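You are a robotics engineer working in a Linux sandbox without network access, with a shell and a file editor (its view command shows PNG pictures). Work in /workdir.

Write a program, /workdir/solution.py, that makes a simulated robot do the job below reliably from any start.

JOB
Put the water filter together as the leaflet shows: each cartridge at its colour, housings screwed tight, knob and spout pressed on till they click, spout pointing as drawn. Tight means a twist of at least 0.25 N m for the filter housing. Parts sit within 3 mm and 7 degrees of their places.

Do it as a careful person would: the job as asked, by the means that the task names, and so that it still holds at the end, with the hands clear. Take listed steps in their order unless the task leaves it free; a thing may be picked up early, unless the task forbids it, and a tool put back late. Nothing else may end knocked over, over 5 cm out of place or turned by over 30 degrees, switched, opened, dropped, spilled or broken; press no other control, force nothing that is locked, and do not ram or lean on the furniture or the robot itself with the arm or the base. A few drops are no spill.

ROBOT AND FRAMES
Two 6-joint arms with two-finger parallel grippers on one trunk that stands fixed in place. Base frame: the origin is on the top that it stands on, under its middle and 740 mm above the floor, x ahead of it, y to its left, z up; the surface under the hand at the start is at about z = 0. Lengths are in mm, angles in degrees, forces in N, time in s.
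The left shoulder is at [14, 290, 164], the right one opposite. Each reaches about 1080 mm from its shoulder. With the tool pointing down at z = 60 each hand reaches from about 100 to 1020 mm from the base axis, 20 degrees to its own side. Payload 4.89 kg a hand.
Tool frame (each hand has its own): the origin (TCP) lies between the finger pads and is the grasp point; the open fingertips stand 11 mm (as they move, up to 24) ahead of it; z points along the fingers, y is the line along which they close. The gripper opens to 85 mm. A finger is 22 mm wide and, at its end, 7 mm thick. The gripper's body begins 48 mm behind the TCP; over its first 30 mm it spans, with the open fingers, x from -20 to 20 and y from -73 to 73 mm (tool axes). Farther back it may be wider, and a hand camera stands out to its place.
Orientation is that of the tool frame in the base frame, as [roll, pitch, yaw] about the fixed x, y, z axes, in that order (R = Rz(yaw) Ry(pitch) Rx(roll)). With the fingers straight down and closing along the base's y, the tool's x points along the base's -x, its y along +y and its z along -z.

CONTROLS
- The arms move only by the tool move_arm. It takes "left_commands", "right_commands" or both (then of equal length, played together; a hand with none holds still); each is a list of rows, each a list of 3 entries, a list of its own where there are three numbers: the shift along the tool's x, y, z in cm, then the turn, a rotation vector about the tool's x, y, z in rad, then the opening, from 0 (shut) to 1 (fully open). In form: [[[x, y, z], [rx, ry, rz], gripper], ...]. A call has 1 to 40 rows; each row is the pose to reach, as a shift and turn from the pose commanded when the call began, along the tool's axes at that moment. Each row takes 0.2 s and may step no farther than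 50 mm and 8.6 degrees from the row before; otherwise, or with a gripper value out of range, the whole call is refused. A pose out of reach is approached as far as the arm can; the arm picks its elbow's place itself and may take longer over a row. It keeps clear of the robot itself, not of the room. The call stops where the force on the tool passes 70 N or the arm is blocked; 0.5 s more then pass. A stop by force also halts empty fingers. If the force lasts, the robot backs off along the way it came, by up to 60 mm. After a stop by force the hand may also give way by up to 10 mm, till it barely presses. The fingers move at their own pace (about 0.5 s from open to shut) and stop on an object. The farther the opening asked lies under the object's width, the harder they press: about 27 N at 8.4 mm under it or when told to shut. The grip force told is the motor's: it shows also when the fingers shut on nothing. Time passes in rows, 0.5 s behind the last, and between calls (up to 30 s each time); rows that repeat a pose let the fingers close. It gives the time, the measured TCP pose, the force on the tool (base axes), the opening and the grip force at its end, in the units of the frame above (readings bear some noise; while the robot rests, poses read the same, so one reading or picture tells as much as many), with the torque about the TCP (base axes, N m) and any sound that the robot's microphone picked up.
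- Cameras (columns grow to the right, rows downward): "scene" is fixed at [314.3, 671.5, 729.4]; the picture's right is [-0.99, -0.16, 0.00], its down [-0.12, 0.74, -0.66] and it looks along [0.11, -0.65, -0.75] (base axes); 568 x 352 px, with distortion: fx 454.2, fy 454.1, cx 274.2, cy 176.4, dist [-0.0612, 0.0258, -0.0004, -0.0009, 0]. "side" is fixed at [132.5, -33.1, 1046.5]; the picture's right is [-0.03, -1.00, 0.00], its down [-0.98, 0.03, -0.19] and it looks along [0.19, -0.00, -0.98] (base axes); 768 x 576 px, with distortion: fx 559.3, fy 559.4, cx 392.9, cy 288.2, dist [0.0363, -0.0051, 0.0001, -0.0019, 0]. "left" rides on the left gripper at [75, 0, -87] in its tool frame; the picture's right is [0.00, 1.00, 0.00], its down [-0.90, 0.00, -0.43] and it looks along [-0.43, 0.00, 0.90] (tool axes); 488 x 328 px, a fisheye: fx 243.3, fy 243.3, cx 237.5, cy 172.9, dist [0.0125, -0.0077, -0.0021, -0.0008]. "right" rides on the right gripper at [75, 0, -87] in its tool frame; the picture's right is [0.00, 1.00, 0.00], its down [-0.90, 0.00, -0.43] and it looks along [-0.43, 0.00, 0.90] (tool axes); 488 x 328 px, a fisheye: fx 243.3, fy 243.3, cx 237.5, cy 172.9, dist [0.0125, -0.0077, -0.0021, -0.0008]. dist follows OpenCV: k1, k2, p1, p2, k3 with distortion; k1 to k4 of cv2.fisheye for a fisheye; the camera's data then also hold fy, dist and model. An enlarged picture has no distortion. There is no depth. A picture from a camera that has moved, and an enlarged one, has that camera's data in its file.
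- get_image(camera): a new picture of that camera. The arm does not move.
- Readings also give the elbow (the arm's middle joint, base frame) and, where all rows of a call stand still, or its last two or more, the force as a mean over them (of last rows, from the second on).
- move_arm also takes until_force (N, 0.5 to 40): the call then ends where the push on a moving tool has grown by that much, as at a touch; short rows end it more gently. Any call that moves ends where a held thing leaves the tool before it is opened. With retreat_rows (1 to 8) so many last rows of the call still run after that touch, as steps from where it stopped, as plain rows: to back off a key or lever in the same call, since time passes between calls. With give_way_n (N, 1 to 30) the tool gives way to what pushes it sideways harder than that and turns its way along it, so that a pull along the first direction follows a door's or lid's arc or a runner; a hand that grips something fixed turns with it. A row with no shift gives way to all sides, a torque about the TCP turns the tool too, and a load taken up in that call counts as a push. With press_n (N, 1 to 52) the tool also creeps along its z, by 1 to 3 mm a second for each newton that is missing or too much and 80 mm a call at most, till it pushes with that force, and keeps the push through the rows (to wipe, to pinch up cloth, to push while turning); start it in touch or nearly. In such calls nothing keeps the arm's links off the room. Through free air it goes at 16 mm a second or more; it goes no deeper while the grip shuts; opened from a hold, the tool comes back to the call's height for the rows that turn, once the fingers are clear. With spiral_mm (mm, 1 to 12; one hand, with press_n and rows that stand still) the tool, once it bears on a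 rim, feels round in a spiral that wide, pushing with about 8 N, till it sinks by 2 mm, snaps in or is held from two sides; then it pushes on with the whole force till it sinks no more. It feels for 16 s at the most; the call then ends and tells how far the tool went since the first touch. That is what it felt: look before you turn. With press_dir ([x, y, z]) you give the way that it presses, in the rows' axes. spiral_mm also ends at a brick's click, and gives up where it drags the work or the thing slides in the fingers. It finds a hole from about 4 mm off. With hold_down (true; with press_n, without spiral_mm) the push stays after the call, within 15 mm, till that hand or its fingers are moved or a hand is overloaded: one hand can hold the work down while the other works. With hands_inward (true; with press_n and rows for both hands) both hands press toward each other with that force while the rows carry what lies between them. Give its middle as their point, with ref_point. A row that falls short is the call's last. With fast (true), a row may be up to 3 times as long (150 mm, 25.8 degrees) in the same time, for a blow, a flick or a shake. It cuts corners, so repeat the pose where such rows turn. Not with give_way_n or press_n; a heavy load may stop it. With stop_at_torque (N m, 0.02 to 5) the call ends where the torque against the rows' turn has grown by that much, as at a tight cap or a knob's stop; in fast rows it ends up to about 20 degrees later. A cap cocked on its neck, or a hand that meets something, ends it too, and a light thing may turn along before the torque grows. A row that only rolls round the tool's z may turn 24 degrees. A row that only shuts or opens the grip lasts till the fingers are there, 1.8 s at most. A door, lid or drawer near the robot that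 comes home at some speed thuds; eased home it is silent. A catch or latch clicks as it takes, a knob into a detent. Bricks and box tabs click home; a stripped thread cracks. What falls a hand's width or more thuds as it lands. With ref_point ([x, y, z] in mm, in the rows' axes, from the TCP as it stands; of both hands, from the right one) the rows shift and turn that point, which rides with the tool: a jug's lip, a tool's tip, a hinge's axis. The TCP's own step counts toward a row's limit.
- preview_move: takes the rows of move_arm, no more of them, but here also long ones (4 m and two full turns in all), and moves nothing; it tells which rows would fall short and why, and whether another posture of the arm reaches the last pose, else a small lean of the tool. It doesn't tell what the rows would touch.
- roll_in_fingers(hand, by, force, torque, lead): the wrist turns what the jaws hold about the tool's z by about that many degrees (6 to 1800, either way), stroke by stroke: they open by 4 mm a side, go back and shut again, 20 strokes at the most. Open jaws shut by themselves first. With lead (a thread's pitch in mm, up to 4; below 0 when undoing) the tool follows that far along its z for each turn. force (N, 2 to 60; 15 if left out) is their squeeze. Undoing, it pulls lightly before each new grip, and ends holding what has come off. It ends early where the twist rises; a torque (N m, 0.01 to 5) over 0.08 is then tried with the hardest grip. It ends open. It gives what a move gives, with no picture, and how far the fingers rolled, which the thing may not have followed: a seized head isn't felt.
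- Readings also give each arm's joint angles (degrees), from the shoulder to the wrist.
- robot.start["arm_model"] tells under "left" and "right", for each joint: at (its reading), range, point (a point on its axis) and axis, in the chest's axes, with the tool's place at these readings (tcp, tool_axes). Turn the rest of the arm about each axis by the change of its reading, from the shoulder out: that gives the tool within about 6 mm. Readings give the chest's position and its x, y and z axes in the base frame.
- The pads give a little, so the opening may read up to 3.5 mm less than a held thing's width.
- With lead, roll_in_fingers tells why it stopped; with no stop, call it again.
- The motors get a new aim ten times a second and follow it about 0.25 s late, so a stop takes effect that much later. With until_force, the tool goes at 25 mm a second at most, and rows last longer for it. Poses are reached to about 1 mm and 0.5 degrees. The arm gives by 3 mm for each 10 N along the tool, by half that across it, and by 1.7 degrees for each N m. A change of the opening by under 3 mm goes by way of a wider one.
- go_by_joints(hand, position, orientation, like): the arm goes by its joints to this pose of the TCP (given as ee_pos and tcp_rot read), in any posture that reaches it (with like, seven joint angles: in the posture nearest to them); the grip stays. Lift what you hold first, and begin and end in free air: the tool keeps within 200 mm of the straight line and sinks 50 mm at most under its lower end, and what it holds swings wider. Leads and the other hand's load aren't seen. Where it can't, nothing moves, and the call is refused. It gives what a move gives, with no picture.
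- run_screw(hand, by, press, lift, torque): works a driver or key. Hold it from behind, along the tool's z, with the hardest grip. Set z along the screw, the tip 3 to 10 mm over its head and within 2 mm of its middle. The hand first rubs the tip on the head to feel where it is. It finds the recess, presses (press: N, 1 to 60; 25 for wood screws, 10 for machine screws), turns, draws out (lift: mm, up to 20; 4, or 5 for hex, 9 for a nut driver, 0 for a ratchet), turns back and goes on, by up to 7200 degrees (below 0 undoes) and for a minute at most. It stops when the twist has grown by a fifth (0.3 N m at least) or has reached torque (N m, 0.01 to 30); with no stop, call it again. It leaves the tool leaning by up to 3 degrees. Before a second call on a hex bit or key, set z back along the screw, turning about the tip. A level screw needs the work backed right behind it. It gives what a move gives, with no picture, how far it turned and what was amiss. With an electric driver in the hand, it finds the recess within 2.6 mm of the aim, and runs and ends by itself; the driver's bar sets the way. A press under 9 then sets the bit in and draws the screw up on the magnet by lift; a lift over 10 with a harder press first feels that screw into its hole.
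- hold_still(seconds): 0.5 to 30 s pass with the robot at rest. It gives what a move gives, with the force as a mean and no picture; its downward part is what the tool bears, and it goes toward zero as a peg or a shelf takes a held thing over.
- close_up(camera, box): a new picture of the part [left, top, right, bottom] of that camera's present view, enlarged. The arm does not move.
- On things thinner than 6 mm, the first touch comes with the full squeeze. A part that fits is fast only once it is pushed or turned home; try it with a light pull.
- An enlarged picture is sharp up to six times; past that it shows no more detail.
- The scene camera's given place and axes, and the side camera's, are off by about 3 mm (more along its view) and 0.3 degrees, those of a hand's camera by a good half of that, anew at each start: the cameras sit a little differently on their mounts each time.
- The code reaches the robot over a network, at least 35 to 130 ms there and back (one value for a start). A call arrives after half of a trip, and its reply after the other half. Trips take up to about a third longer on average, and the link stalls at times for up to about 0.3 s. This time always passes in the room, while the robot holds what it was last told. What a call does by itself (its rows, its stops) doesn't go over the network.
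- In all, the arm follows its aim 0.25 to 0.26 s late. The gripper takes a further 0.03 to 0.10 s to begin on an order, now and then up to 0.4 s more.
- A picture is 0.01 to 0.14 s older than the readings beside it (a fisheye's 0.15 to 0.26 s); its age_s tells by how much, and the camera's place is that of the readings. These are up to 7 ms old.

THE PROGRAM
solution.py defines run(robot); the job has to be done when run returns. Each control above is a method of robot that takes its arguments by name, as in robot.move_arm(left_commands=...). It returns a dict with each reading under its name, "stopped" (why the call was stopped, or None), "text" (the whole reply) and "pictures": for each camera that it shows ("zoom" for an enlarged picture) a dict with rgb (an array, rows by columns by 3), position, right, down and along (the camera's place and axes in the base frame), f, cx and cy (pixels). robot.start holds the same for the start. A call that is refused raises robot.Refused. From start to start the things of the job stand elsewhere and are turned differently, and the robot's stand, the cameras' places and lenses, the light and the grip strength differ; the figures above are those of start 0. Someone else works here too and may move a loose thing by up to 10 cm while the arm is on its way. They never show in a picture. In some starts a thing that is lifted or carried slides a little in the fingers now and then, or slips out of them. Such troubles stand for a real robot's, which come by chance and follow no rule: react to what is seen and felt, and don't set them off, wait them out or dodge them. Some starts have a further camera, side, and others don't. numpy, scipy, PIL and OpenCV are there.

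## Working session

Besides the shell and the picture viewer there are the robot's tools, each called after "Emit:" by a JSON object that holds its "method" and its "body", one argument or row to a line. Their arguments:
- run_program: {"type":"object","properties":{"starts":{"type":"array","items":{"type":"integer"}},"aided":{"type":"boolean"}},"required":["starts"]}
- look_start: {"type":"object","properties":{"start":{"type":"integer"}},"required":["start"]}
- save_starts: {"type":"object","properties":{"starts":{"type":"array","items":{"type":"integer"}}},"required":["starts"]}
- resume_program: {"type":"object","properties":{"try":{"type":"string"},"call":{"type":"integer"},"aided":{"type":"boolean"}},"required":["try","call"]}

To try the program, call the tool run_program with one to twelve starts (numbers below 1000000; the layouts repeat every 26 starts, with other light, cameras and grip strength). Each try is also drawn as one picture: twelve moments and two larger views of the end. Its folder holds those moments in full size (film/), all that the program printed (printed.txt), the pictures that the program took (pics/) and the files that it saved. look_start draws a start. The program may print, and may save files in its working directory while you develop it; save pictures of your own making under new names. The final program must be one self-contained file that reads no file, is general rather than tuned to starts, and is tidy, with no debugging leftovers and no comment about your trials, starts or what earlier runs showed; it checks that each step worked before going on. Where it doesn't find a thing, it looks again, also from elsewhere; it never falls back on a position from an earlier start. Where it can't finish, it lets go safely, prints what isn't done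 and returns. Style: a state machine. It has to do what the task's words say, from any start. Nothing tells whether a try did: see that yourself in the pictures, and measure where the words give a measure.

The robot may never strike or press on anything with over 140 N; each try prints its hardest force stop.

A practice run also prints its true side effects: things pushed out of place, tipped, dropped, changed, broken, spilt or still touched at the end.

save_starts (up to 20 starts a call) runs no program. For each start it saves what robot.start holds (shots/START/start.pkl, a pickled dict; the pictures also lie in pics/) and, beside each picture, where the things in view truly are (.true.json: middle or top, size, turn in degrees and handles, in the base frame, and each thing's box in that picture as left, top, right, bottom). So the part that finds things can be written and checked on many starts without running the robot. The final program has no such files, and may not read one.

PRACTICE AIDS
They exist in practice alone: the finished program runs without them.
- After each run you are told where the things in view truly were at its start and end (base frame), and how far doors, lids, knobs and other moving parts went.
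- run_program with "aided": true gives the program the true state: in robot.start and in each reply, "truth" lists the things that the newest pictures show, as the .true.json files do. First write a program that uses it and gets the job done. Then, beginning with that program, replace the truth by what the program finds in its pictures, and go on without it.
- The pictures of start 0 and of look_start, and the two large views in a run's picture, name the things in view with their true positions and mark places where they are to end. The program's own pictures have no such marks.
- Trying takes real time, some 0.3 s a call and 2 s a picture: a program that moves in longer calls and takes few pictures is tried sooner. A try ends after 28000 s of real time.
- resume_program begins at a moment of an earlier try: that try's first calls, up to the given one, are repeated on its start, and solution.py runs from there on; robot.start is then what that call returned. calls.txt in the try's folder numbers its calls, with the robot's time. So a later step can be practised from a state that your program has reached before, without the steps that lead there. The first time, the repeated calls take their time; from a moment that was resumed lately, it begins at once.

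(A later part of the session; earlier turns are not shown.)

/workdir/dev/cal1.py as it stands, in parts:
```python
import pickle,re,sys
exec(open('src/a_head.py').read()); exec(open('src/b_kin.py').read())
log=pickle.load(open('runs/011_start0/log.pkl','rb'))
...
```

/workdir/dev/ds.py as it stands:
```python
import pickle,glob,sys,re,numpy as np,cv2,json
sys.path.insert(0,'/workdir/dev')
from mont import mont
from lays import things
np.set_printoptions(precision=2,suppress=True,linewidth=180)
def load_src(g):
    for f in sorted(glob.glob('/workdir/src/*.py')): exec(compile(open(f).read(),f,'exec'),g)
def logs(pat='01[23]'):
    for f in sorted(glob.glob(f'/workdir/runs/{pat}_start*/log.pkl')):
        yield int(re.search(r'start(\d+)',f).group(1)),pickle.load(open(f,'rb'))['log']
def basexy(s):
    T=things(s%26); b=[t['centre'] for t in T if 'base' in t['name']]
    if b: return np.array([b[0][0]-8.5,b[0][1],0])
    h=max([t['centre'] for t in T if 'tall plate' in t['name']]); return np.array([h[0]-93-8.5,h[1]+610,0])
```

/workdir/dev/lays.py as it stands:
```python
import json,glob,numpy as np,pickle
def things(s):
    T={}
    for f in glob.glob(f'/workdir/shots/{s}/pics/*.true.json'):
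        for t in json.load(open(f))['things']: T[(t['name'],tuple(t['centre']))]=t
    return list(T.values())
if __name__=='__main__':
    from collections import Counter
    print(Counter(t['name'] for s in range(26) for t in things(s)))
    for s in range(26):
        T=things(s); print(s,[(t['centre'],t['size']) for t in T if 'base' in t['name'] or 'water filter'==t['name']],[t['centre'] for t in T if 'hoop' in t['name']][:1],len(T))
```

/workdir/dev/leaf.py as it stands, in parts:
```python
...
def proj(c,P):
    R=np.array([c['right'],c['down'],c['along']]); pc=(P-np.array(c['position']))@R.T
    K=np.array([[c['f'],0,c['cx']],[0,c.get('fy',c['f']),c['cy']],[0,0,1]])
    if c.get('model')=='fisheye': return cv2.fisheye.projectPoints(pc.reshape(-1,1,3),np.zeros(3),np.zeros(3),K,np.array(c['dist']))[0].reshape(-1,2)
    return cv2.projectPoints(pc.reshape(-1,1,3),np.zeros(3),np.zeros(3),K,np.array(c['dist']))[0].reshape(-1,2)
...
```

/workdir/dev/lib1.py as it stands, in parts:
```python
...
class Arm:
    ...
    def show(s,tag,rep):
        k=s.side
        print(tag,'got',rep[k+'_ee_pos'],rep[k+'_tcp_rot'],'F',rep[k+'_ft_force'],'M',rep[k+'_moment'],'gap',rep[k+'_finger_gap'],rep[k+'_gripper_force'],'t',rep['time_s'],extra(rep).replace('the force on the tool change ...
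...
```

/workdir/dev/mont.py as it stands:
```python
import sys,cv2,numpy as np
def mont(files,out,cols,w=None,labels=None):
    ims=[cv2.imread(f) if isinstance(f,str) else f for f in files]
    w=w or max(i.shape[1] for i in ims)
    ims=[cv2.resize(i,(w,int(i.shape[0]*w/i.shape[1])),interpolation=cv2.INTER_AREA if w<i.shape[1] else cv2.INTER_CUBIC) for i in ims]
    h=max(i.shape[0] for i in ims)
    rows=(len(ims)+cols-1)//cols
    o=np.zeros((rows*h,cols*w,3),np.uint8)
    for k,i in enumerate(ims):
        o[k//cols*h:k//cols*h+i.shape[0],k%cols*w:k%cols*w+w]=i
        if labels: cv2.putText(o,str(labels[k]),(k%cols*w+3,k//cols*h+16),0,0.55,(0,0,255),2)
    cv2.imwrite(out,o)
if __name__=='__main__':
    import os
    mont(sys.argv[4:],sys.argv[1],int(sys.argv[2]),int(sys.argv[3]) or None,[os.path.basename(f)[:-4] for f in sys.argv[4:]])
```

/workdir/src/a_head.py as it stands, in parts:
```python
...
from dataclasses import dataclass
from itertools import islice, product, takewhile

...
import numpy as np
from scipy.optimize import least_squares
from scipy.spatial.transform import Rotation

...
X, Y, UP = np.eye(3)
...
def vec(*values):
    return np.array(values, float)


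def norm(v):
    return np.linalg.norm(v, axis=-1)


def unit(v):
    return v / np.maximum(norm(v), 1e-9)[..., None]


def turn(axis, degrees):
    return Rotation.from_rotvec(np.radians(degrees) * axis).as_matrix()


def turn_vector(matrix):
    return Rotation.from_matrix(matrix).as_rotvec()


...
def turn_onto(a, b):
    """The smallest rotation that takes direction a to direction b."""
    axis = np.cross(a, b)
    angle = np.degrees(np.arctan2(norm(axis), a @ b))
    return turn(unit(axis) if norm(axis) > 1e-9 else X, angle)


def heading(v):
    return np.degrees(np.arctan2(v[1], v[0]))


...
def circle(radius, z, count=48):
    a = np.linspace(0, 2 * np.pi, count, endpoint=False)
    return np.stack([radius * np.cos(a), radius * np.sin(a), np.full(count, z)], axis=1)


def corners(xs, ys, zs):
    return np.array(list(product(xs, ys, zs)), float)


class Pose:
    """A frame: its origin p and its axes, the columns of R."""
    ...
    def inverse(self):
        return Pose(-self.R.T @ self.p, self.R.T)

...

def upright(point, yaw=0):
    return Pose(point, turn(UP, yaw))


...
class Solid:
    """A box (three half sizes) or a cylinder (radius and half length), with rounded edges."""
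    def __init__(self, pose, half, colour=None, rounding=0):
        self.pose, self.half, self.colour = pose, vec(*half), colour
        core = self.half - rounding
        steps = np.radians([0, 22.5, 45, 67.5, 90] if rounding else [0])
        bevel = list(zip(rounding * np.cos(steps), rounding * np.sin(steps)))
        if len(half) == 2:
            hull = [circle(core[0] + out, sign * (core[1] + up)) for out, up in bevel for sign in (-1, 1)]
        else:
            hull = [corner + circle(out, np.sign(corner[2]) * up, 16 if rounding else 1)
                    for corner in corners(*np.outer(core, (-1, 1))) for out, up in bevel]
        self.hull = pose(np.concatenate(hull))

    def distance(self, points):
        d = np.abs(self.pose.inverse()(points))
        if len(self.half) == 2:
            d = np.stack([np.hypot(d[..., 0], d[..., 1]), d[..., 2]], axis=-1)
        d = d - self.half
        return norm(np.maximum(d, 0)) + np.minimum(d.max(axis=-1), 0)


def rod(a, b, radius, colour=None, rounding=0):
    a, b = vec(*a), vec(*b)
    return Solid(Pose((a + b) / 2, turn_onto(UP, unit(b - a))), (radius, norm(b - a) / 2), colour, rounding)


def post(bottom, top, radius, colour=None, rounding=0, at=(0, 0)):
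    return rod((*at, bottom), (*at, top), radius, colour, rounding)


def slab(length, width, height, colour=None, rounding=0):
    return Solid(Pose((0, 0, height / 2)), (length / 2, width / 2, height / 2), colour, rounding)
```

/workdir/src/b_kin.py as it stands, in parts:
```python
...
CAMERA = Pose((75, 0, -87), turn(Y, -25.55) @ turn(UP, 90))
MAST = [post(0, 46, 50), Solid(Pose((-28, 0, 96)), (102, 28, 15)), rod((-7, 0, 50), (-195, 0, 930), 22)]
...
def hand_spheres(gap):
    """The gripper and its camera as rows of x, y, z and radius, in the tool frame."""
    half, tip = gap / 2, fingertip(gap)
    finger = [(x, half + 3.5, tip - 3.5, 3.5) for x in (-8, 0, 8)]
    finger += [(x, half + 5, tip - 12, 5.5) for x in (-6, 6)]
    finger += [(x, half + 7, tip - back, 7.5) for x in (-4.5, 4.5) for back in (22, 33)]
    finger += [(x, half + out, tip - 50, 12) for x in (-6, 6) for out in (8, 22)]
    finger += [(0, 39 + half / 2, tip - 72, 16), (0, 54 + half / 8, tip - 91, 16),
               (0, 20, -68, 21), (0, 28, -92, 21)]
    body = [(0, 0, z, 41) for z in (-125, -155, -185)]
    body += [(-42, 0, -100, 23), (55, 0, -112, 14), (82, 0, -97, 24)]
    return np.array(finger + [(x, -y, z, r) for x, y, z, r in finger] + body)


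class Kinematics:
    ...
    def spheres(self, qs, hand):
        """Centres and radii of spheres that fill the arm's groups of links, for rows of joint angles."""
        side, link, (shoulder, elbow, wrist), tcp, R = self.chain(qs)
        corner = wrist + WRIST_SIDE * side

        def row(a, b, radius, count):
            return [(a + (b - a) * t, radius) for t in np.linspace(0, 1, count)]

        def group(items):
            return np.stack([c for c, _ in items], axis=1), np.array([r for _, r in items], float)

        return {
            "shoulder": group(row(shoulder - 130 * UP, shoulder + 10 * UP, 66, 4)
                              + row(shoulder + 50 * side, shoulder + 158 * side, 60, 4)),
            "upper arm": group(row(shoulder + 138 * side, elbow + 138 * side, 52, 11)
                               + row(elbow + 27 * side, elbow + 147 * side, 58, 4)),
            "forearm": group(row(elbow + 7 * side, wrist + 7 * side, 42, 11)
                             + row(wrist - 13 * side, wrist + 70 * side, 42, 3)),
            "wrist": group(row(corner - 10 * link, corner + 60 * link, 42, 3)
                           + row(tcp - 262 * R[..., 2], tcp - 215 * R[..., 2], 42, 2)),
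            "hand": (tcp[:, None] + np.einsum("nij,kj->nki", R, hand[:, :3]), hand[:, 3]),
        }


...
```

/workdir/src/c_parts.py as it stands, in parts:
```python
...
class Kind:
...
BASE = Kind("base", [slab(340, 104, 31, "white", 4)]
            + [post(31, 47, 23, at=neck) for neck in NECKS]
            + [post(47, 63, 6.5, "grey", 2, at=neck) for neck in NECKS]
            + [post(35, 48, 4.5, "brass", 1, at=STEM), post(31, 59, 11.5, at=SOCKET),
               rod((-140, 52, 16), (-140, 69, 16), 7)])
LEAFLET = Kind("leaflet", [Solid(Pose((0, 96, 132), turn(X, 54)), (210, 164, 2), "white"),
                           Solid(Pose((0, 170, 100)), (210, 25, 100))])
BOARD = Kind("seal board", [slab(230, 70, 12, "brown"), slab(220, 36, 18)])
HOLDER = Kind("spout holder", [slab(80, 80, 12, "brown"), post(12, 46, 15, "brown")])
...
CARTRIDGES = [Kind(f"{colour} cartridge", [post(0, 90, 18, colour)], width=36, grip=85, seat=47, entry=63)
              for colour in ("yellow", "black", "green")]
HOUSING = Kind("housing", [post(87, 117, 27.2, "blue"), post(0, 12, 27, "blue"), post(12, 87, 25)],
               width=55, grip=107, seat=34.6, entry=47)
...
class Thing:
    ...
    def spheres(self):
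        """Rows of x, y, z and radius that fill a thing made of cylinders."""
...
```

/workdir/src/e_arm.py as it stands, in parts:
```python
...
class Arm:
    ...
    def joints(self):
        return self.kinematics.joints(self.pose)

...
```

```bash
cd /workdir && python3 - <<'EOF'
s=open('src/a_head.py').read()
s=s.replace('''        return norm(np.maximum(d, 0)) + np.minimum(d.max(axis=-1), 0)
''','''        return norm(np.maximum(d, 0)) + np.minimum(d.max(axis=-1), 0)

    def hides(self, eye, points, margin):
        """Which points lie behind the solid, grown by a margin, as seen from the eye."""
        local, half = self.pose.inverse(), self.half + margin
        start = local(eye)
        way = local(points) - start + 1e-9
        flat = slice(0, 3) if len(half) == 3 else slice(-1, None)
        ends = np.stack([(sign * half[flat] - start[flat]) / way[:, flat] for sign in (-1, 1)])
        enter, leave = ends.min(axis=0).max(axis=1), ends.max(axis=0).min(axis=1)
        if len(half) == 2:
            square = (way[:, :2] ** 2).sum(axis=1)
            nearest = -(way[:, :2] @ start[:2]) / square
            inside = nearest ** 2 - (start[:2] @ start[:2] - half[0] ** 2) / square
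            chord = np.sign(inside) * np.sqrt(np.abs(inside))
            enter, leave = np.maximum(enter, nearest - chord), np.minimum(leave, nearest + chord)
        return (enter < leave) & (leave > 0) & (enter < 1)
''')
s=s.replace('''def upright(point''','''def nudge(values):
    """The pose for a shift and a rotation vector in degrees."""
    return Pose(values[:3], Rotation.from_rotvec(np.radians(values[3:])).as_matrix())


def upright(point''')
s=s.replace("from scipy.optimize import least_squares\n","")
s=s.replace("from itertools","from functools import cached_property\nfrom itertools")
open('src/a_head.py','w').write(s)
s=open('src/c_parts.py').read()
s=s.replace('''LEAFLET = Kind("leaflet", [Solid(Pose((0, 96, 132), turn(X, 54)), (210, 164, 2), "white"),
                           Solid(Pose((0, 170, 100)), (210, 25, 100))])''','''LEAFLET = Kind("leaflet", [Solid(Pose((0, 0, 0), turn(X, 54)) @ Pose((0, 164, -50)), (210, 164, 50))])''')
open('src/c_parts.py','w').write(s)
EOF
cat > src/d_vision.py <<'EOF'
# ---------------------------------------------------------------------------------------------
# Seeing
# ---------------------------------------------------------------------------------------------

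TABLE_AREA = vec(-100, -560), vec(760, 680)
FISHEYE_CIRCLE = 251


def ramp(values, low, high):
    return np.clip((values - low) / (high - low), 0, 1)


def sample(image, pixels):
    pixels = np.asarray(pixels, np.float32)
    return cv2.remap(image, pixels[..., 0], pixels[..., 1], cv2.INTER_LINEAR, borderMode=cv2.BORDER_REPLICATE)


def paint(mask, polygon, value=1):
    cv2.fillPoly(mask, [np.round(np.clip(polygon, -5000, 5000) * 16).astype(np.int32)], value, shift=4)


class View:
    """A hand camera's picture, with the place from which it was taken."""

    def __init__(self, picture, mount, robot_spheres, cast=None):
        axes = Rotation.from_matrix(np.transpose([picture[name] for name in ("right", "down", "along")]))
        self.tool = Pose(picture["position"], axes.as_matrix()) @ CAMERA.inverse()
        self.mount = mount
        self.rgb = picture["rgb"].astype(np.float32)
        self.size = vec(*self.rgb.shape[1::-1])
        self.focal, self.centre = picture["f"], vec(picture["cx"], picture["cy"])
        self.is_fisheye = picture.get("model") == "fisheye"
        self.angles = np.linspace(0, 1.5, 1500)
        powers = self.angles[:, None] ** vec(1, 3, 5, 7, 9)
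        self.radii = powers @ vec(1, *picture["dist"]) if self.is_fisheye else np.tan(self.angles)
        self.radii = np.maximum.accumulate(self.radii)
        self.blind = self.robot_mask(robot_spheres)
        self.light = np.log(cv2.GaussianBlur(self.rgb, (0, 0), 0.6) + 4)
        self.cast = self.table_colour() if cast is None else cast
        self.shades = {}

    @property
    def pose(self):
        return self.tool @ self.mount

    def pixels(self, points):
        """Where points given in the camera's frame appear."""
        aside = np.maximum(np.hypot(points[..., 0], points[..., 1]), 1e-9)
        radius = np.interp(np.arctan2(aside, points[..., 2]), self.angles, self.radii)
        return self.centre + self.focal * (radius / aside)[..., None] * points[..., :2]

    def project(self, points):
        return self.pixels(self.pose.inverse()(points))

    def onto(self, pixels, height):
        """The points at this height that the pixels show."""
        flat = (pixels - self.centre) / self.focal
        angle = np.interp(norm(flat), self.radii, self.angles)[..., None]
        ray = np.concatenate([np.sin(angle) * unit(flat), np.cos(angle)], axis=-1) @ self.pose.R.T
        return self.pose.p + ray * ((height - self.pose.p[2]) / np.minimum(ray[..., 2:], -0.01))

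    def scale(self, point):
        """Pixels per mm at a point."""
        return self.focal / norm(point - self.pose.p)

    def shows(self, pixels):
        pixels = np.atleast_2d(pixels)
        inside = np.all((pixels > 1) & (pixels < self.size - 2), axis=-1)
        return inside & (sample(self.blind, pixels.reshape(1, -1, 2)).reshape(inside.shape) == 0)

    def robot_mask(self, spheres):
        """Where the robot, or the lens's rim, covers the table."""
        mask = np.zeros(self.rgb.shape[:2], np.uint8)
        if self.is_fisheye:
            mask = cv2.circle(mask + 1, tuple(self.centre.round().astype(int)), FISHEYE_CIRCLE, 0, -1)
        for centre, radius in zip(self.pose.inverse()(spheres[:, :3]), spheres[:, 3]):
            distance = norm(centre)
            if centre[2] > 0.3 * distance and distance > 1.6 * radius:
                rim = circle(radius, np.sqrt(distance ** 2 - radius ** 2), 20)
                paint(mask, self.pixels(rim @ turn_onto(UP, centre / distance).T))
        for solid in MAST:
            paint(mask, self.silhouette(solid, Pose()))
        return mask

    def table_colour(self):
        """The table's red and blue against its green, which tells the colour of the light."""
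        pixels = self.project(corners(np.linspace(130, 480, 30), np.linspace(-330, 480, 40), [0]))
        light = sample(self.light, pixels[None, self.shows(pixels)])[0]
        return np.median(light[:, ::2] - light[:, 1:2], axis=0)

    def shade(self, colour):
        """How much each pixel looks like this colour: 0 for not at all, 1 for clearly."""
        if colour not in self.shades:
            bright = self.light.mean(axis=2)
            red, blue = np.moveaxis(self.light[..., ::2] - self.light[..., 1:2] - self.cast, 2, 0)
            if colour == "black":
                span = int(min(self.focal * 80 / self.pose.p[2], 300))
                seen = np.where(self.blind, np.median(bright[self.blind == 0]), bright)
                around = cv2.morphologyEx(seen, cv2.MORPH_CLOSE, np.ones((span, span), np.uint8))
                shade = ramp(around - bright, 0.15, 0.75) * ramp(np.hypot(red - 0.09, blue + 0.06), 0.32, 0.16)
            else:
                shade = {"yellow": lambda: ramp(-blue - np.abs(red), 0.05, 0.3),
                         "green": lambda: ramp(np.minimum(-red, -blue), 0.1, 0.3),
                         "blue": lambda: ramp(blue - red, 0.1, 0.45) * ramp(blue, 0, 0.1),
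                         "red": lambda: ramp(red, 0.38, 0.68),
                         "brown": lambda: ramp(red, 0.14, 0.32) * ramp(-blue - red, 0.2, 0.05),
                         "white": lambda: 2 * bright + 3 * (red - blue),
                         "grey": lambda: -2 * bright}[colour]()
            self.shades[colour] = shade.astype(np.float32)
        return self.shades[colour]

    def outline(self, solid, placed, spacing=4):
        """Points along the outline of a solid, whose frame is `placed` in the camera's frame."""
        facing = Pose(R=turn_onto(UP, unit(placed(solid.pose.p)))).inverse()
        points = facing(placed(solid.hull))
        flat = points[:, :2] / np.maximum(points[:, 2:], 1)
        order = cv2.convexHull(flat.astype(np.float32), returnPoints=False).ravel()
        loop = solid.hull[np.r_[order, order[0]]]
        way = np.r_[0, np.cumsum(norm(np.diff(self.pixels(placed(loop)), axis=0)) + 1e-6)]
        stops = np.linspace(0, way[-1], int(np.clip(way[-1] / spacing, 16, 240)), endpoint=False)
        points, onward = (np.stack([np.interp(stops + step, way, column, period=way[-1]) for column in loop.T], 1)
                          for step in (0, 0.5))
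        along = unit(self.pixels(placed(onward)) - self.pixels(placed(points)))
        return points, along[:, ::-1] * (1, -1)

    def silhouette(self, solid, pose):
        placed = self.pose.inverse() @ pose
        return self.pixels(placed(self.outline(solid, placed, 3)[0]))

    def edges(self, pixels, normals, colour, reach):
        """Along each normal: how far out the part's edge lies, and how clear it is (0 to 1)."""
        blur = 0.9 if self.is_fisheye else 1.5
        steps = np.arange(-np.ceil(reach + 3 * blur), np.ceil(reach + 3 * blur) + 0.1, 0.5)
        lines = pixels[:, None] + steps[:, None] * normals[:, None]
        contrast = norm(gaussian_filter1d(sample(self.rgb, lines), 1.6 * blur, axis=1, order=1)) * 5 * blur
        if colour == "chrome":
            fall = contrast / 70
        else:
            fall = -gaussian_filter1d(sample(self.shade(colour), lines), 2 * blur, axis=1, order=1) * 6 * blur
        liking = np.tanh(fall) * np.exp(-0.5 * (steps / reach) ** 2) * (np.abs(steps) <= reach) * self.shows(lines)
        rows, rough = np.arange(len(pixels)), liking.argmax(axis=1)
        close = np.abs(steps - steps[rough, None]) <= 1.2 * blur
        best = np.clip((contrast * close).argmax(axis=1), 1, len(steps) - 2)
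        before, peak, after = (contrast[rows, best + i] for i in (-1, 0, 1))
        between = np.clip((after - before) / np.maximum(2 * (2 * peak - before - after), 1e-6), -1, 1)
        return steps[best] + 0.5 * between, ramp(fall[rows, rough], 0.08, 0.45) * (liking[rows, rough] > 0)


@dataclass
class Fit:
    pose: Pose
    mount: Pose
    support: float      # the share of the visible outline that lies on edges
    doubt: np.ndarray   # the standard deviations of the shift and the turn


def visible_outline(view, kind, placed, others, spacing):
    """The coloured outline of a thing, without what the robot or other things hide."""
    eye, in_room = placed.inverse().p, view.pose @ placed
    for solid in kind.solids:
        if solid.colour is None:
            continue
        points, normals = view.outline(solid, placed, spacing)
        pixels = view.pixels(placed(points))
        free = view.shows(pixels) & view.shows(pixels + 2 * normals)
        nearer = points + 3 * unit(eye - points)
        for piece in kind.solids:
            if piece is not solid and not piece.is_clear:
                free &= ~piece.hides(eye, points - 8 * unit(eye - points) if piece.colour == solid.colour else nearer, 0)
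        for thing in others:
            local = thing.pose.inverse()
            for piece in thing.kind.solids:
                free &= ~piece.hides(local(view.pose.p), local(in_room(points + 9 * unit(eye - points))), 2)
        if free.any():
            yield solid.colour, points[free], pixels[free], normals[free]


def fit(views, thing, spread, reach, others=(), held=False, mount_spread=(0,) * 6):
    """Move a thing, and if asked the camera's mount, until its outline lies on the pictures' edges.

    `spread` tells how far it may shift and turn: about its middle along the base's axes or, when
    it is held, about the TCP along the tool's. The first search for edges goes `reach` mm wide.
    """
    pivot = Pose() if held else Pose(thing.middle)
    scale = vec(*spread, *mount_spread)
    active = np.eye(12)[scale > 0] * scale

    def poses(x):
        values = x @ active
        return pivot @ nudge(values[:6]) @ pivot.inverse() @ thing.pose, views[0].mount @ nudge(values[6:])

    def placed(view, pose, mount):
        return (mount if held else view.tool @ mount).inverse() @ pose

    def find_marks(x, reach):
        for view in views:
            here = placed(view, *poses(x))
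            density = view.focal / norm(here(thing.kind.height / 2 * UP))
            for colour, points, pixels, normals in visible_outline(view, thing.kind, here, others,
                                                                   3 if view.is_fisheye else 6):
                offsets, clarity = view.edges(pixels, normals, colour, max(reach * density, 2))
                yield view, points, pixels + offsets[:, None] * normals, normals, clarity, max(0.6, 0.2 * density)

    def misses(x):
        now = poses(x)
        return np.concatenate([((view.pixels(placed(view, *now)(points)) - found) * normals).sum(axis=1) / noise
                               for view, points, found, normals, _, noise in marks])

    x = np.zeros(len(active))
    for width in (reach, reach / 2, reach / 4, 0.8):
        marks = list(find_marks(x, width))
        if not marks:
            return Fit(thing.pose, views[0].mount, 0, scale[:6])
        clarity = np.concatenate([mark[4] for mark in marks])
        slopes = np.stack([misses(x + 0.01 * e) - misses(x - 0.01 * e) for e in np.eye(len(x))], axis=1) / 0.02
        for slack in (2 + width, 1.5 + width / 2, 1.5 + width / 4, 1.5):
            miss = misses(x)
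            weight = 0.25 * clarity / (1 + (miss / slack) ** 2) ** 2
            information = slopes.T @ (slopes * weight[:, None]) + np.eye(len(x))
            x = x - np.linalg.solve(information, slopes.T @ (weight * miss) + x)
    support = np.mean((np.abs(misses(x)) < 2) * clarity)
    return Fit(*poses(x), support, (np.sqrt(np.diag(np.linalg.inv(information))) @ active)[:6])


def find_plate(view, colour, length, width, height, yaws, sides=(1, 1, 1, 1), others=()):
    """The level rectangle at this height whose edges stand out best, and their share that shows.

    `sides` weighs its front, rear, left and right edge.
    """
    cell, size, best = 3, 440, (-1, None)
    middle = np.r_[np.mean(TABLE_AREA, axis=0), height]
    steps = cell * (np.arange(size) - size / 2)
    grid = middle + np.stack(np.meshgrid(steps, steps, [0]), axis=-1)[:, :, 0]
    pixels = view.project(grid)
    free = view.shows(pixels) & np.all((grid[..., :2] > TABLE_AREA[0]) & (grid[..., :2] < TABLE_AREA[1]), axis=-1)
    for thing in others:
        free &= thing.distance(grid) > 12
    plan = cv2.GaussianBlur(sample(view.shade(colour), pixels), (0, 0), 0.8)
    rises = np.stack([cv2.Sobel(plan, cv2.CV_32F, *order) / 2 * free for order in ((1, 0), (0, 1))], axis=-1)
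    half_length, half_width = round(length / 2 / cell), round(width / 2 / cell)
    for yaw in yaws:
        spin = cv2.getRotationMatrix2D((size / 2, size / 2), float(yaw), 1)
        turned = cv2.warpAffine(rises, spin, (size, size)) @ turn(UP, yaw)[:2, :2].astype(np.float32)
        ends, flanks = np.moveaxis(turned / (norm(turned)[..., None] + 0.15), 2, 0)
        ends, flanks = (cv2.boxFilter(image ** 3, -1, box, normalize=False, borderType=cv2.BORDER_CONSTANT)
                        for image, box in ((ends, (1, 2 * half_width)), (flanks, (2 * half_length, 1))))
        score = (sides[0] * np.roll(flanks, half_width, 0) - sides[1] * np.roll(flanks, -half_width, 0)
                 + sides[2] * np.roll(ends, half_length, 1) - sides[3] * np.roll(ends, -half_length, 1))
        score /= 2 * np.dot(sides, (half_length, half_length, half_width, half_width))
        row, column = np.unravel_index(score.argmax(), score.shape)
        if score[row, column] > best[0]:
            place = upright(middle * (1, 1, 0), yaw)((steps[column], steps[row], 0))
            best = score[row, column], upright(place, yaw)
    return best


EOF
python3 - <<'EOF'
s=open('/workdir/src/a_head.py').read()
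s=s.replace("from scipy.spatial","from scipy.ndimage import gaussian_filter1d\nfrom scipy.spatial")
s=s.replace('''        self.pose, self.half, self.colour = pose, vec(*half), colour
''','''        self.pose, self.half, self.is_clear = pose, vec(*half), colour == "clear"
        self.colour = None if self.is_clear else colour
''')
open('/workdir/src/a_head.py','w').write(s)
s=open('/workdir/src/c_parts.py').read()
s=s.replace('post(12, 87, 25)]','post(12, 87, 25, "clear")]').replace('"brass"','"yellow"')
open('/workdir/src/c_parts.py','w').write(s)
EOF
cat >> dev/ds.py <<'EOF'
def mkview(g,e,cast=None,mount=None):
    d=e['reply']; S=[]
    for k in('left','right'):
        K=g['Kinematics'](k,(60,420 if k=='left' else -420))
        T=g['Pose'](d[k+'_ee_pos'],g['Rotation'].from_euler('xyz',d[k+'_tcp_rot'],degrees=True).as_matrix())
        if k==e['side']:
            p=e['pic']; T=g['Pose'](p['position'],g['Rotation'].from_matrix(np.array([p['right'],p['down'],p['along']]).T).as_matrix())@g['CAMERA'].inverse()
        for c,r in K.spheres(K.joints(T),g['hand_spheres'](d[k+'_finger_gap'])).values(): S.append(np.c_[c[0],r])
    return g['View'](e['pic'],mount or g['CAMERA'],np.concatenate(S),cast)
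def draw(g,v,ths,z=2,blind=True,others=()):
    im=cv2.resize(v.rgb.astype(np.uint8)[...,::-1],None,fx=z,fy=z,interpolation=cv2.INTER_CUBIC)
    if blind:
        cs,_=cv2.findContours(cv2.resize(v.blind,None,fx=z,fy=z,interpolation=cv2.INTER_NEAREST),cv2.RETR_LIST,cv2.CHAIN_APPROX_NONE); cv2.drawContours(im,cs,-1,(255,255,0),1)
    for t in ths:
        if t.kind.colour is None:
            for so in t.kind.solids: cv2.polylines(im,[np.round((v.silhouette(so,t.pose)+.5)*z-.5).astype(np.int32)],True,(255,0,255),1)
        for col,P,px,n in g['visible_outline'](v,t.kind,v.pose.inverse()@t.pose,others,3):
            for u in px: cv2.circle(im,tuple(np.round(((u+.5)*z-.5)*16).astype(int)),12,(255,0,255),-1,cv2.LINE_AA,4)
    return im
EOF
cat > dev/t.py <<'EOF'
from ds import *
import time
load_src(globals()); G=globals()
ims=[]
for s,L in logs():
    for e in L:
        if e['tag']!='survey': continue
        t0=time.time(); v=mkview(G,e); t1=time.time()
        sc,P=find_plate(v,'white',340,104,27,range(-90,90,3)); t2=time.time()
        fs=[fit([v],Thing(BASE,P@upright((0,0,0),a)),(10,10,0,0,0,4),8) for a in (0,180)]; t3=time.time()
        f=max(fs,key=lambda f:f.support); B=Thing(BASE,f.pose)
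        sl,PL=find_plate(v,'white',420,0,0,heading(B.pose.R[:,0])+np.arange(-30,31,3),(1,0,0,0),[B])
        sb,PB=find_plate(v,'brown',230,70,10,range(-90,90,3)); sh,PH=find_plate(v,'brown',80,80,10,range(-45,45,5))
        T={t['name']:t for t in things(s%26)}; lf=T['water filter leaflet']; TL=upright(lf['centre'][:2]+[0],lf['yaw'])@Pose((0,-96,0))
        print(s,e['side'],'base %.2f'%sc,(P.p-basexy(s))[:2],(f.pose.p-basexy(s))[:2],'%.1f'%heading(f.pose.R[:,0]),np.array([x.support for x in fs]),'leaf %.2f'%sl,(TL.inverse()@PL).p[:2],'%.0f'%heading((TL.inverse()@PL).R[:,0]),'board %.2f holder %.2f'%(sb,sh),PH.p[:2],np.diff([t0,t1,t2,t3]))
        ims.append(draw(G,v,[B,Thing(LEAFLET,TL),Thing(BOARD,PB),Thing(HOLDER,PH)]))
mont(ims[:4],'/tmp/m.png',2)
EOF
python3 dev/t.py
```

```text
Traceback (most recent call last):
  File "/workdir/dev/t.py", line 9, in <module>
    sc,P=find_plate(v,'white',340,104,27,range(-90,90,3)); t2=time.time()
         ~~~~~~~~~~^^^^^^^^^^^^^^^^^^^^^^^^^^^^^^^^^^^^^^
  File "/workdir/src/d_vision.py", line 235, in find_plate
    free = view.shows(pixels) & np.all((grid[..., :2] > TABLE_AREA[0]) & (grid[..., :2] < TABLE_AREA[1]), axis=-1)
           ~~~~~~~~~~^^^^^^^^
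  File "/workdir/src/d_vision.py", line 69, in shows
    return inside & (sample(self.blind, pixels.reshape(1, -1, 2)).reshape(inside.shape) == 0)
                     ~~~~~~^^^^^^^^^^^^^^^^^^^^^^^^^^^^^^^^^^^^^^
  File "/workdir/src/d_vision.py", line 15, in sample
    return cv2.remap(image, pixels[..., 0], pixels[..., 1], cv2.INTER_LINEAR, borderMode=cv2.BORDER_REPLICATE)
           ~~~~~~~~~^^^^^^^^^^^^^^^^^^^^^^^^^^^^^^^^^^^^^^^^^^^^^^^^^^^^^^^^^^^^^^^^^^^^^^^^^^^^^^^^^^^^^^^^^^
cv2.error: OpenCV(4.12.0) /io/opencv/modules/imgproc/src/imgwarp.cpp:1713: error: (-215:Assertion failed) dst.cols < SHRT_MAX && dst.rows < SHRT_MAX && src.cols < SHRT_MAX && src.rows < SHRT_MAX in function 'remap'
```

```bash
cd /workdir && python3 - <<'EOF'
s=open('src/d_vision.py').read()
s=s.replace('''        pixels = np.atleast_2d(pixels)
        inside = np.all((pixels > 1) & (pixels < self.size - 2), axis=-1)
        return inside & (sample(self.blind, pixels.reshape(1, -1, 2)).reshape(inside.shape) == 0)
''','''        within = np.clip(pixels, 2, self.size - 3)
        column, row = np.moveaxis(within.round().astype(int), -1, 0)
        return np.all(within == pixels, axis=-1) & (self.blind[row, column] == 0)
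''')
open('src/d_vision.py','w').write(s)
EOF
python3 dev/t.py
```

```text
Traceback (most recent call last):
  File "/workdir/dev/t.py", line 12, in <module>
    sl,PL=find_plate(v,'white',420,0,0,heading(B.pose.R[:,0])+np.arange(-30,31,3),(1,0,0,0),[B])
          ~~~~~~~~~~^^^^^^^^^^^^^^^^^^^^^^^^^^^^^^^^^^^^^^^^^^^^^^^^^^^^^^^^^^^^^^^^^^^^^^^^^^^^
  File "/workdir/src/d_vision.py", line 245, in find_plate
    ends, flanks = (cv2.boxFilter(image ** 3, -1, box, normalize=False, borderType=cv2.BORDER_CONSTANT)
    ^^^^^^^^^^^^
  File "/workdir/src/d_vision.py", line 245, in <genexpr>
    ends, flanks = (cv2.boxFilter(image ** 3, -1, box, normalize=False, borderType=cv2.BORDER_CONSTANT)
                    ~~~~~~~~~~~~~^^^^^^^^^^^^^^^^^^^^^^^^^^^^^^^^^^^^^^^^^^^^^^^^^^^^^^^^^^^^^^^^^^^^^^
cv2.error: OpenCV(4.12.0) /io/opencv/modules/imgproc/src/filter.dispatch.cpp:145: error: (-215:Assertion failed) 0 <= anchor.x && anchor.x < ksize.width && 0 <= anchor.y && anchor.y < ksize.height in function 'init'
```

```bash
cd /workdir && sed -i 's/((ends, (1, 2 \* half_width)), (flanks, (2 \* half_length, 1)))/((ends, (1, 2 * half_width + 1)), (flanks, (2 * half_length + 1, 1)))/' src/d_vision.py && python3 dev/t.py
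```

```text
1 left base 0.67 [-5.5  0. ] [-4.33  0.07] -89.9 [0.87 0.68] leaf 0.53 [ 2.71 -3.57] -1 board 0.60 holder 0.55 [ 481.45 -308.6 ] [0.02 1.22 0.08]
15 left base 0.75 [-4.5 -1. ] [-3.83 -0.9 ] -90.0 [0.94 0.68] leaf 0.81 [ 1.79 -4.95] 1 board 0.56 holder 0.44 [ 500.89 -180.98] [0.02 1.53 0.12]
15 right base 0.73 [ 1.5 -1. ] [ 2.5  -0.79] -90.2 [0.8  0.57] leaf 0.72 [-3.8   1.44] 1 board 0.61 holder 0.60 [ 508.41 -182.08] [0.02 1.61 0.11]
1 left base 0.68 [-5.5  0. ] [-4.33 -0.07] -90.0 [0.92 0.67] leaf 0.52 [ 3.07 -3.73] -1 board 0.60 holder 0.54 [ 481.45 -308.6 ] [0.03 1.64 0.1 ]
12 left base 0.70 [-5.5  0. ] [-3.81  2.7 ] -90.0 [0.85 0.62] leaf 0.59 [ 3.68 -4.08] -1 board 0.60 holder 0.33 [261. 165.] [0.02 1.61 0.13]
17 left base 0.74 [-3.5 -2. ] [-2.76 -1.94] -89.9 [0.91 0.67] leaf 0.79 [ 3.84 -4.09] 0 board 0.58 holder 0.54 [ 538.   -206.93] [0.03 1.72 0.12]
17 right base 0.73 [-0.5  1. ] [-0.77  2.18] -90.0 [0.89 0.65] leaf 0.72 [-5.03  1.98] 0 board 0.64 holder 0.61 [ 540.9  -207.71] [0.01 1.48 0.1 ]
21 left base 0.71 [-1.5 -2. ] [-0.95  0.11] -90.0 [0.92 0.67] leaf 0.73 [ 1.78 -0.35] 1 board 0.59 holder 0.59 [ 465. -186.] [0.02 1.42 0.1 ]
21 right base 0.77 [-1.5  1. ] [-0.4   0.93] -90.0 [0.89 0.65] leaf 0.70 [-7.27 -0.52] 1 board 0.67 holder 0.63 [ 465. -186.] [0.01 1.39 0.09]
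25 left base 0.69 [-1.5 -3. ] [-2.76 -1.86] -90.0 [0.9  0.67] leaf 0.72 [ 2.71 -4.01] 1 board 0.62 holder 0.58 [ 282.51 -184.5 ] [0.01 1.35 0.11]
25 right base 0.73 [-1.5  0. ] [-1.95  0.15] -90.0 [0.78 0.55] leaf 0.69 [-6.24 -1.06] 1 board 0.65 holder 0.63 [ 282.51 -184.5 ] [0.02 1.74 0.12]
30 left base 0.64 [ 0.5 -3. ] [-0.49 -3.05] -90.0 [0.86 0.66] leaf 0.57 [-13.06  -0.05] 0 board 0.59 holder 0.40 [ 378. -405.] [0.03 1.68 0.13]
30 right base 0.60 [-2.5  0. ] [-2.79  0.65] -90.2 [0.73 0.55] leaf 0.48 [-9.34 -2.49] -0 board 0.64 holder 0.60 [578.58 -81.55] [0.02 1.6  0.13]
44 left base 0.71 [-3.5  1. ] [-2.67  1.42] -89.9 [0.81 0.63] leaf 0.70 [ 4.99 -4.82] -1 board 0.59 holder 0.55 [ 428.66 -241.55] [0.02 1.64 0.11]
9 left base 0.65 [-3.5 -2. ] [-3.09 -1.94] -90.0 [0.85 0.64] leaf 0.57 [ 3.92 -1.01] 0 board 0.51 holder 0.51 [ 455.13 -196.96] [0.02 1.39 0.1 ]
9 right base 0.59 [-0.5 -2. ] [ 0.52 -4.6 ] -90.2 [0.77 0.55] leaf 0.49 [-1.3  -0.85] -0 board 0.65 holder 0.63 [ 457.85 -198.22] [0.02 1.59 0.13]
```

View /tmp/m.png

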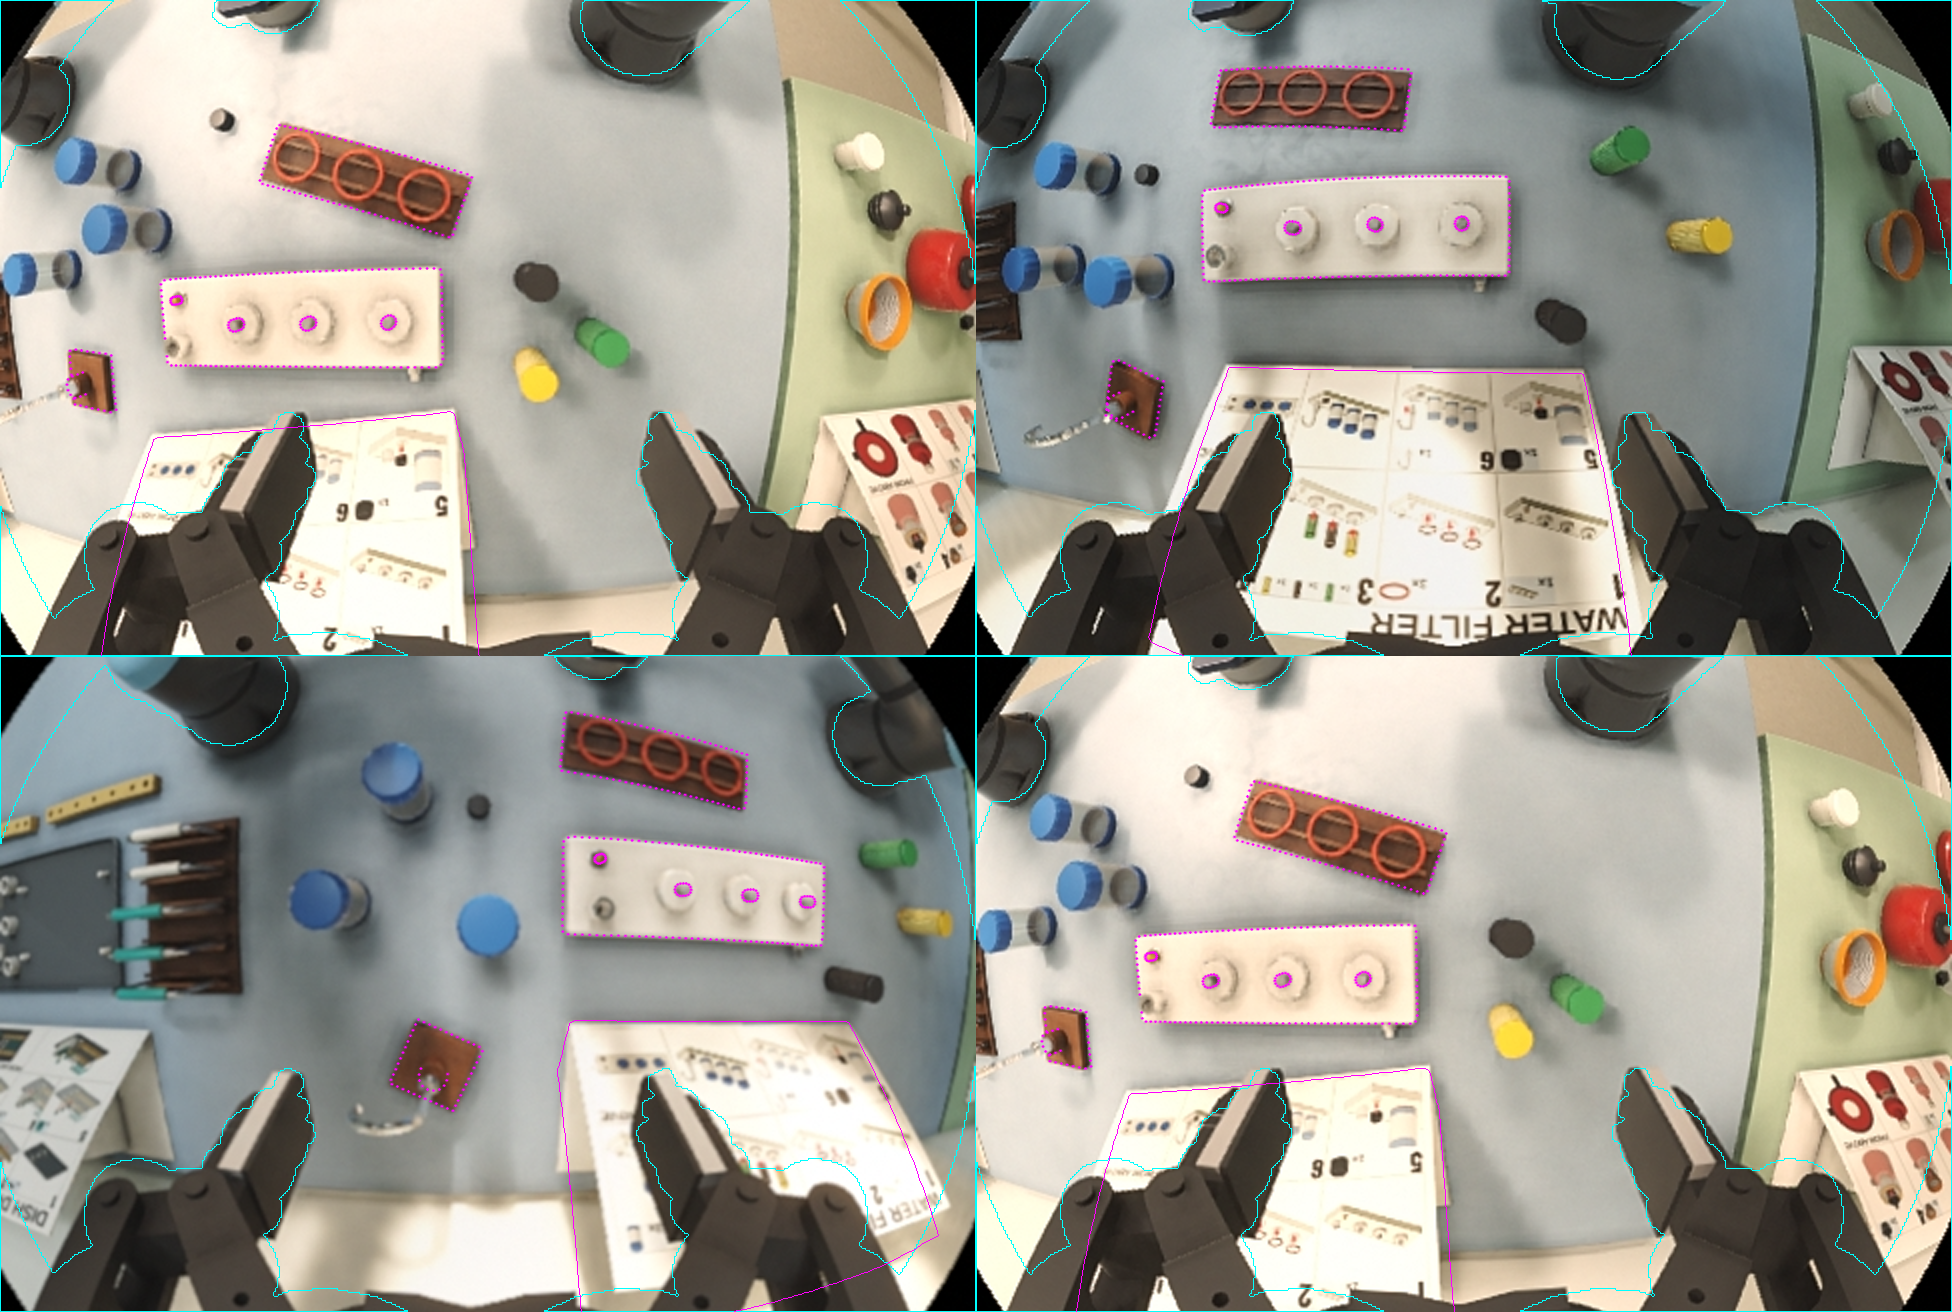

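```bash
cd /workdir && python3 - <<'EOF'
s=open('src/b_kin.py').read()
s=s.replace('''    finger += [(0, 39 + half / 2, tip - 72, 16), (0, 54 + half / 8, tip - 91, 16),
               (0, 20, -68, 21), (0, 28, -92, 21)]''','''    finger += [(x, 39 + half / 2, tip - 68, 15) for x in (-5, 5)]
    finger += [(x, 22 + half / 2, tip - 66, 15) for x in (-7, 7)]
    finger += [(x, 54 + half / 8, tip - 88, 16) for x in (-5, 5)]
    finger += [(0, 12, -70, 23), (0, 32, -72, 23), (0, 28, -92, 23)]''')
s=s.replace("group(row(shoulder - 130 * UP, shoulder + 10 * UP, 66, 4)","group([(shoulder - 160 * UP, 80)] + row(shoulder - 110 * UP, shoulder + 10 * UP, 66, 4)")
open('src/b_kin.py','w').write(s)
EOF
sed -i 's/^FISHEYE_CIRCLE = 251/FISHEYE_CIRCLE = 268/' src/d_vision.py
cat > dev/t.py <<'EOF'
from ds import *
import time
load_src(globals()); G=globals()
ims=[]
for s,L in logs():
  for side in ('left','right'):
    E=[e for e in L if e['side']==side]
    if len(E)<3: continue
    v0=mkview(G,E[0]); V=[mkview(G,e,v0.cast) for e in E]
    if s==15 and side=='right':
        T={t['name']:t for t in things(s%26)}; lf=T['water filter leaflet']; TL=upright(lf['centre'][:2]+[0],lf['yaw'])@Pose((0,-96,0))
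        print('leaflet top',TL.inverse()(v0.onto(vec(475,277),265)),'rear foot',TL.inverse()(v0.onto(vec(278,257),0)),'wall',v0.onto(vec(200,268),0)-basexy(s))
    B=Thing(BASE,upright(basexy(s),-90)); t0=time.time()
    for name,VV in (('fish',[v for v in V[1:] if v.is_fisheye]),('all',V)):
        f=fit(VV,B,(10,10,0,0,0,2),6,mount_spread=(2,2,2,.2,.2,.2))
        m=CAMERA.inverse()@f.mount
        print(s,side,name,(f.pose.p-basexy(s))[:2],'%.2f'%heading(f.pose.R[:,0]),'mount',m.p,np.degrees(turn_vector(m.R)),'sup %.2f'%f.support,f.doubt[[0,1,5]],'%.1f'%(time.time()-t0))
    for v in V: v.mount=f.mount
    print('    single',*[(fit([v],Thing(BASE,f.pose),(3,3,0,0,0,.5),3).pose.p-f.pose.p)[:2] for v in V])
    if s==30: ims+=[draw(G,v,[Thing(BASE,f.pose)])[:656] for v in V[1:4]]
mont(ims,'/tmp/m.png',3,640)
EOF
python3 dev/t.py
```

```text
15 left fish [0.6  0.24] -89.88 mount [ 0.62  1.39 -0.35] [-0.09  0.06  0.  ] sup 0.94 [0.07 0.12 0.19] 0.3
15 left all [0.57 0.09] -89.84 mount [ 0.01 -0.16  0.9 ] [-0.44  0.1  -0.15] sup 0.84 [0.03 0.09 0.14] 0.7
    single [-0.21 -0.06] [ 0.   -0.16] [0.57 1.38] [-0.21 -0.11] [-0.28 -1.12] [0.25 0.32]
leaflet top [-218.    161.91  265.  ] rear foot [212.16 195.21   0.  ] wall [ 380.05 -362.29    0.  ]
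15 right fish [1.3  1.24] -90.42 mount [ 1.62 -1.42  0.56] [-0.21 -0.01 -0.03] sup 0.89 [0.07 0.12 0.19] 0.3
15 right all [1.39 1.16] -90.11 mount [ 0.15 -2.11  1.04] [-0.3   0.24 -0.32] sup 0.83 [0.03 0.09 0.09] 0.7
    single [ 0.31 -0.76] [-0.2   0.16] [0.16 0.21] [-0.02 -0.86] [-0.45 -0.05] [0.27 0.94]
17 left fish [0.77 0.13] -89.90 mount [ 1.69  1.03 -1.13] [-0.2   0.06 -0.07] sup 0.92 [0.07 0.12 0.18] 0.3
17 left all [ 0.72 -0.1 ] -89.95 mount [ 1.3   0.03 -0.64] [-0.36  0.08 -0.08] sup 0.86 [0.03 0.09 0.11] 0.7
    single [-0.03 -0.02] [-0.23  0.06] [ 0.34 -0.02] [-0.02 -0.09] [0.33 0.5 ] [-0.06 -0.35]
17 right fish [-0.01  1.95] -89.97 mount [ 1.16 -1.95  4.73] [-0.25  0.06  0.03] sup 0.89 [0.08 0.12 0.17] 0.2
17 right all [0.17 1.8 ] -90.03 mount [ 0.48 -1.82  4.99] [-0.24  0.14  0.05] sup 0.86 [0.03 0.1  0.09] 0.6
    single [-0.01 -0.22] [-0.49 -0.14] [0.27 1.1 ] [-0.18  0.08] [0.18 0.35] [-0.07 -0.38]
21 left fish [0.44 0.49] -89.81 mount [-0.81  0.17 -1.81] [-0.05  0.09 -0.12] sup 0.92 [0.07 0.12 0.18] 0.3
21 left all [ 0.47 -0.05] -89.97 mount [-0.83 -0.52 -0.69] [-0.22  0.04 -0.04] sup 0.85 [0.03 0.1  0.11] 0.7
    single [-0.04 -0.49] [-0.19 -0.37] [0.28 0.82] [-0.59 -0.  ] [0.26 1.67] [-0.1  -0.08]
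21 right fish [1.29 2.29] -89.98 mount [-0.1   0.22 -1.28] [-0.15  0.07 -0.05] sup 0.93 [0.07 0.12 0.17] 0.2
21 right all [1.31 2.16] -90.05 mount [-0.74 -0.39 -0.84] [-0.27  0.14  0.01] sup 0.88 [0.03 0.08 0.09] 0.7
    single [-0.05  0.03] [-0.31 -0.05] [0.24 1.02] [ 0.09 -0.17] [0.24 0.44] [-0.06 -0.21]
25 left fish [ 0.22 -0.24] -90.13 mount [ 0.76  0.37 -2.59] [-0.3   0.01 -0.03] sup 0.91 [0.07 0.12 0.17] 0.3
25 left all [ 0.36 -0.53] -90.22 mount [ 0.02 -0.92 -2.03] [-0.52  0.1   0.08] sup 0.86 [0.03 0.09 0.14] 0.7
    single [ 0.02 -0.42] [-0.5   0.15] [ 0.18 -0.03] [-0.06  0.03] [0.11 0.52] [-0.1  -0.29]
25 right fish [0.97 1.71] -90.17 mount [0.67 0.93 1.82] [-0.24  0.14  0.01] sup 0.90 [0.07 0.16 0.18] 0.3
25 right all [1.01 1.68] -90.03 mount [-0.34 -0.14  2.4 ] [-0.42  0.3  -0.14] sup 0.85 [0.03 0.09 0.07] 0.7
    single [ 0.06 -0.28] [-0.32  0.45] [ 0.12 -0.18] [-0.16 -0.05] [ 0.25 -0.22] [-0.14  0.05]
30 left fish [ 0.27 -0.12] -90.21 mount [-0.86 -1.09  0.58] [-0.14  0.22 -0.  ] sup 0.84 [0.08 0.12 0.18] 0.2
30 left all [ 0.37 -0.12] -90.14 mount [-2.3  -1.75  0.93] [-0.27  0.45 -0.03] sup 0.79 [0.03 0.11 0.16] 0.6
    single [-0.03 -0.74] [-0.37 -0.28] [0.37 1.25] [-0.28 -0.24] [0.24 0.49] [-0.16 -0.02]
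30 right fish [-0.91  1.77] -89.94 mount [ 0.79 -1.04  0.52] [-0.25  0.09 -0.07] sup 0.89 [0.07 0.12 0.18] 0.2
30 right all [-0.65  1.53] -90.03 mount [ 0.76 -1.99  1.12] [-0.43  0.06  0.02] sup 0.83 [0.03 0.09 0.08] 0.6
    single [-0.1  -0.02] [-0.46 -0.02] [0.23 1.25] [-0.08 -0.32] [-0.11  0.61] [-0.01 -0.79]
9 left fish [ 0.63 -0.23] -90.01 mount [0.82 0.05 1.03] [-0.26 -0.01  0.11] sup 0.88 [0.07 0.12 0.18] 0.2
9 left all [ 0.71 -0.15] -89.83 mount [-0.15 -0.85  1.44] [-0.43  0.14 -0.12] sup 0.83 [0.03 0.09 0.11] 0.6
    single [-0.24 -0.38] [-0.45 -0.47] [0.2  0.07] [-0.16  0.28] [0.24 0.16] [-0.   -0.06]
9 right fish [ 2.46 -0.11] -90.17 mount [ 0.19  0.31 -2.03] [-0.26  0.17  0.01] sup 0.91 [0.07 0.12 0.18] 0.2
9 right all [ 2.39 -0.18] -89.98 mount [-0.55 -0.7  -1.56] [-0.4   0.29 -0.14] sup 0.86 [0.03 0.09 0.1 ] 0.6
    single [ 0.14 -0.56] [-0.13 -0.02] [0.24 0.91] [-0.22  0.02] [0.24 0.24] [-0.13 -0.83]
```

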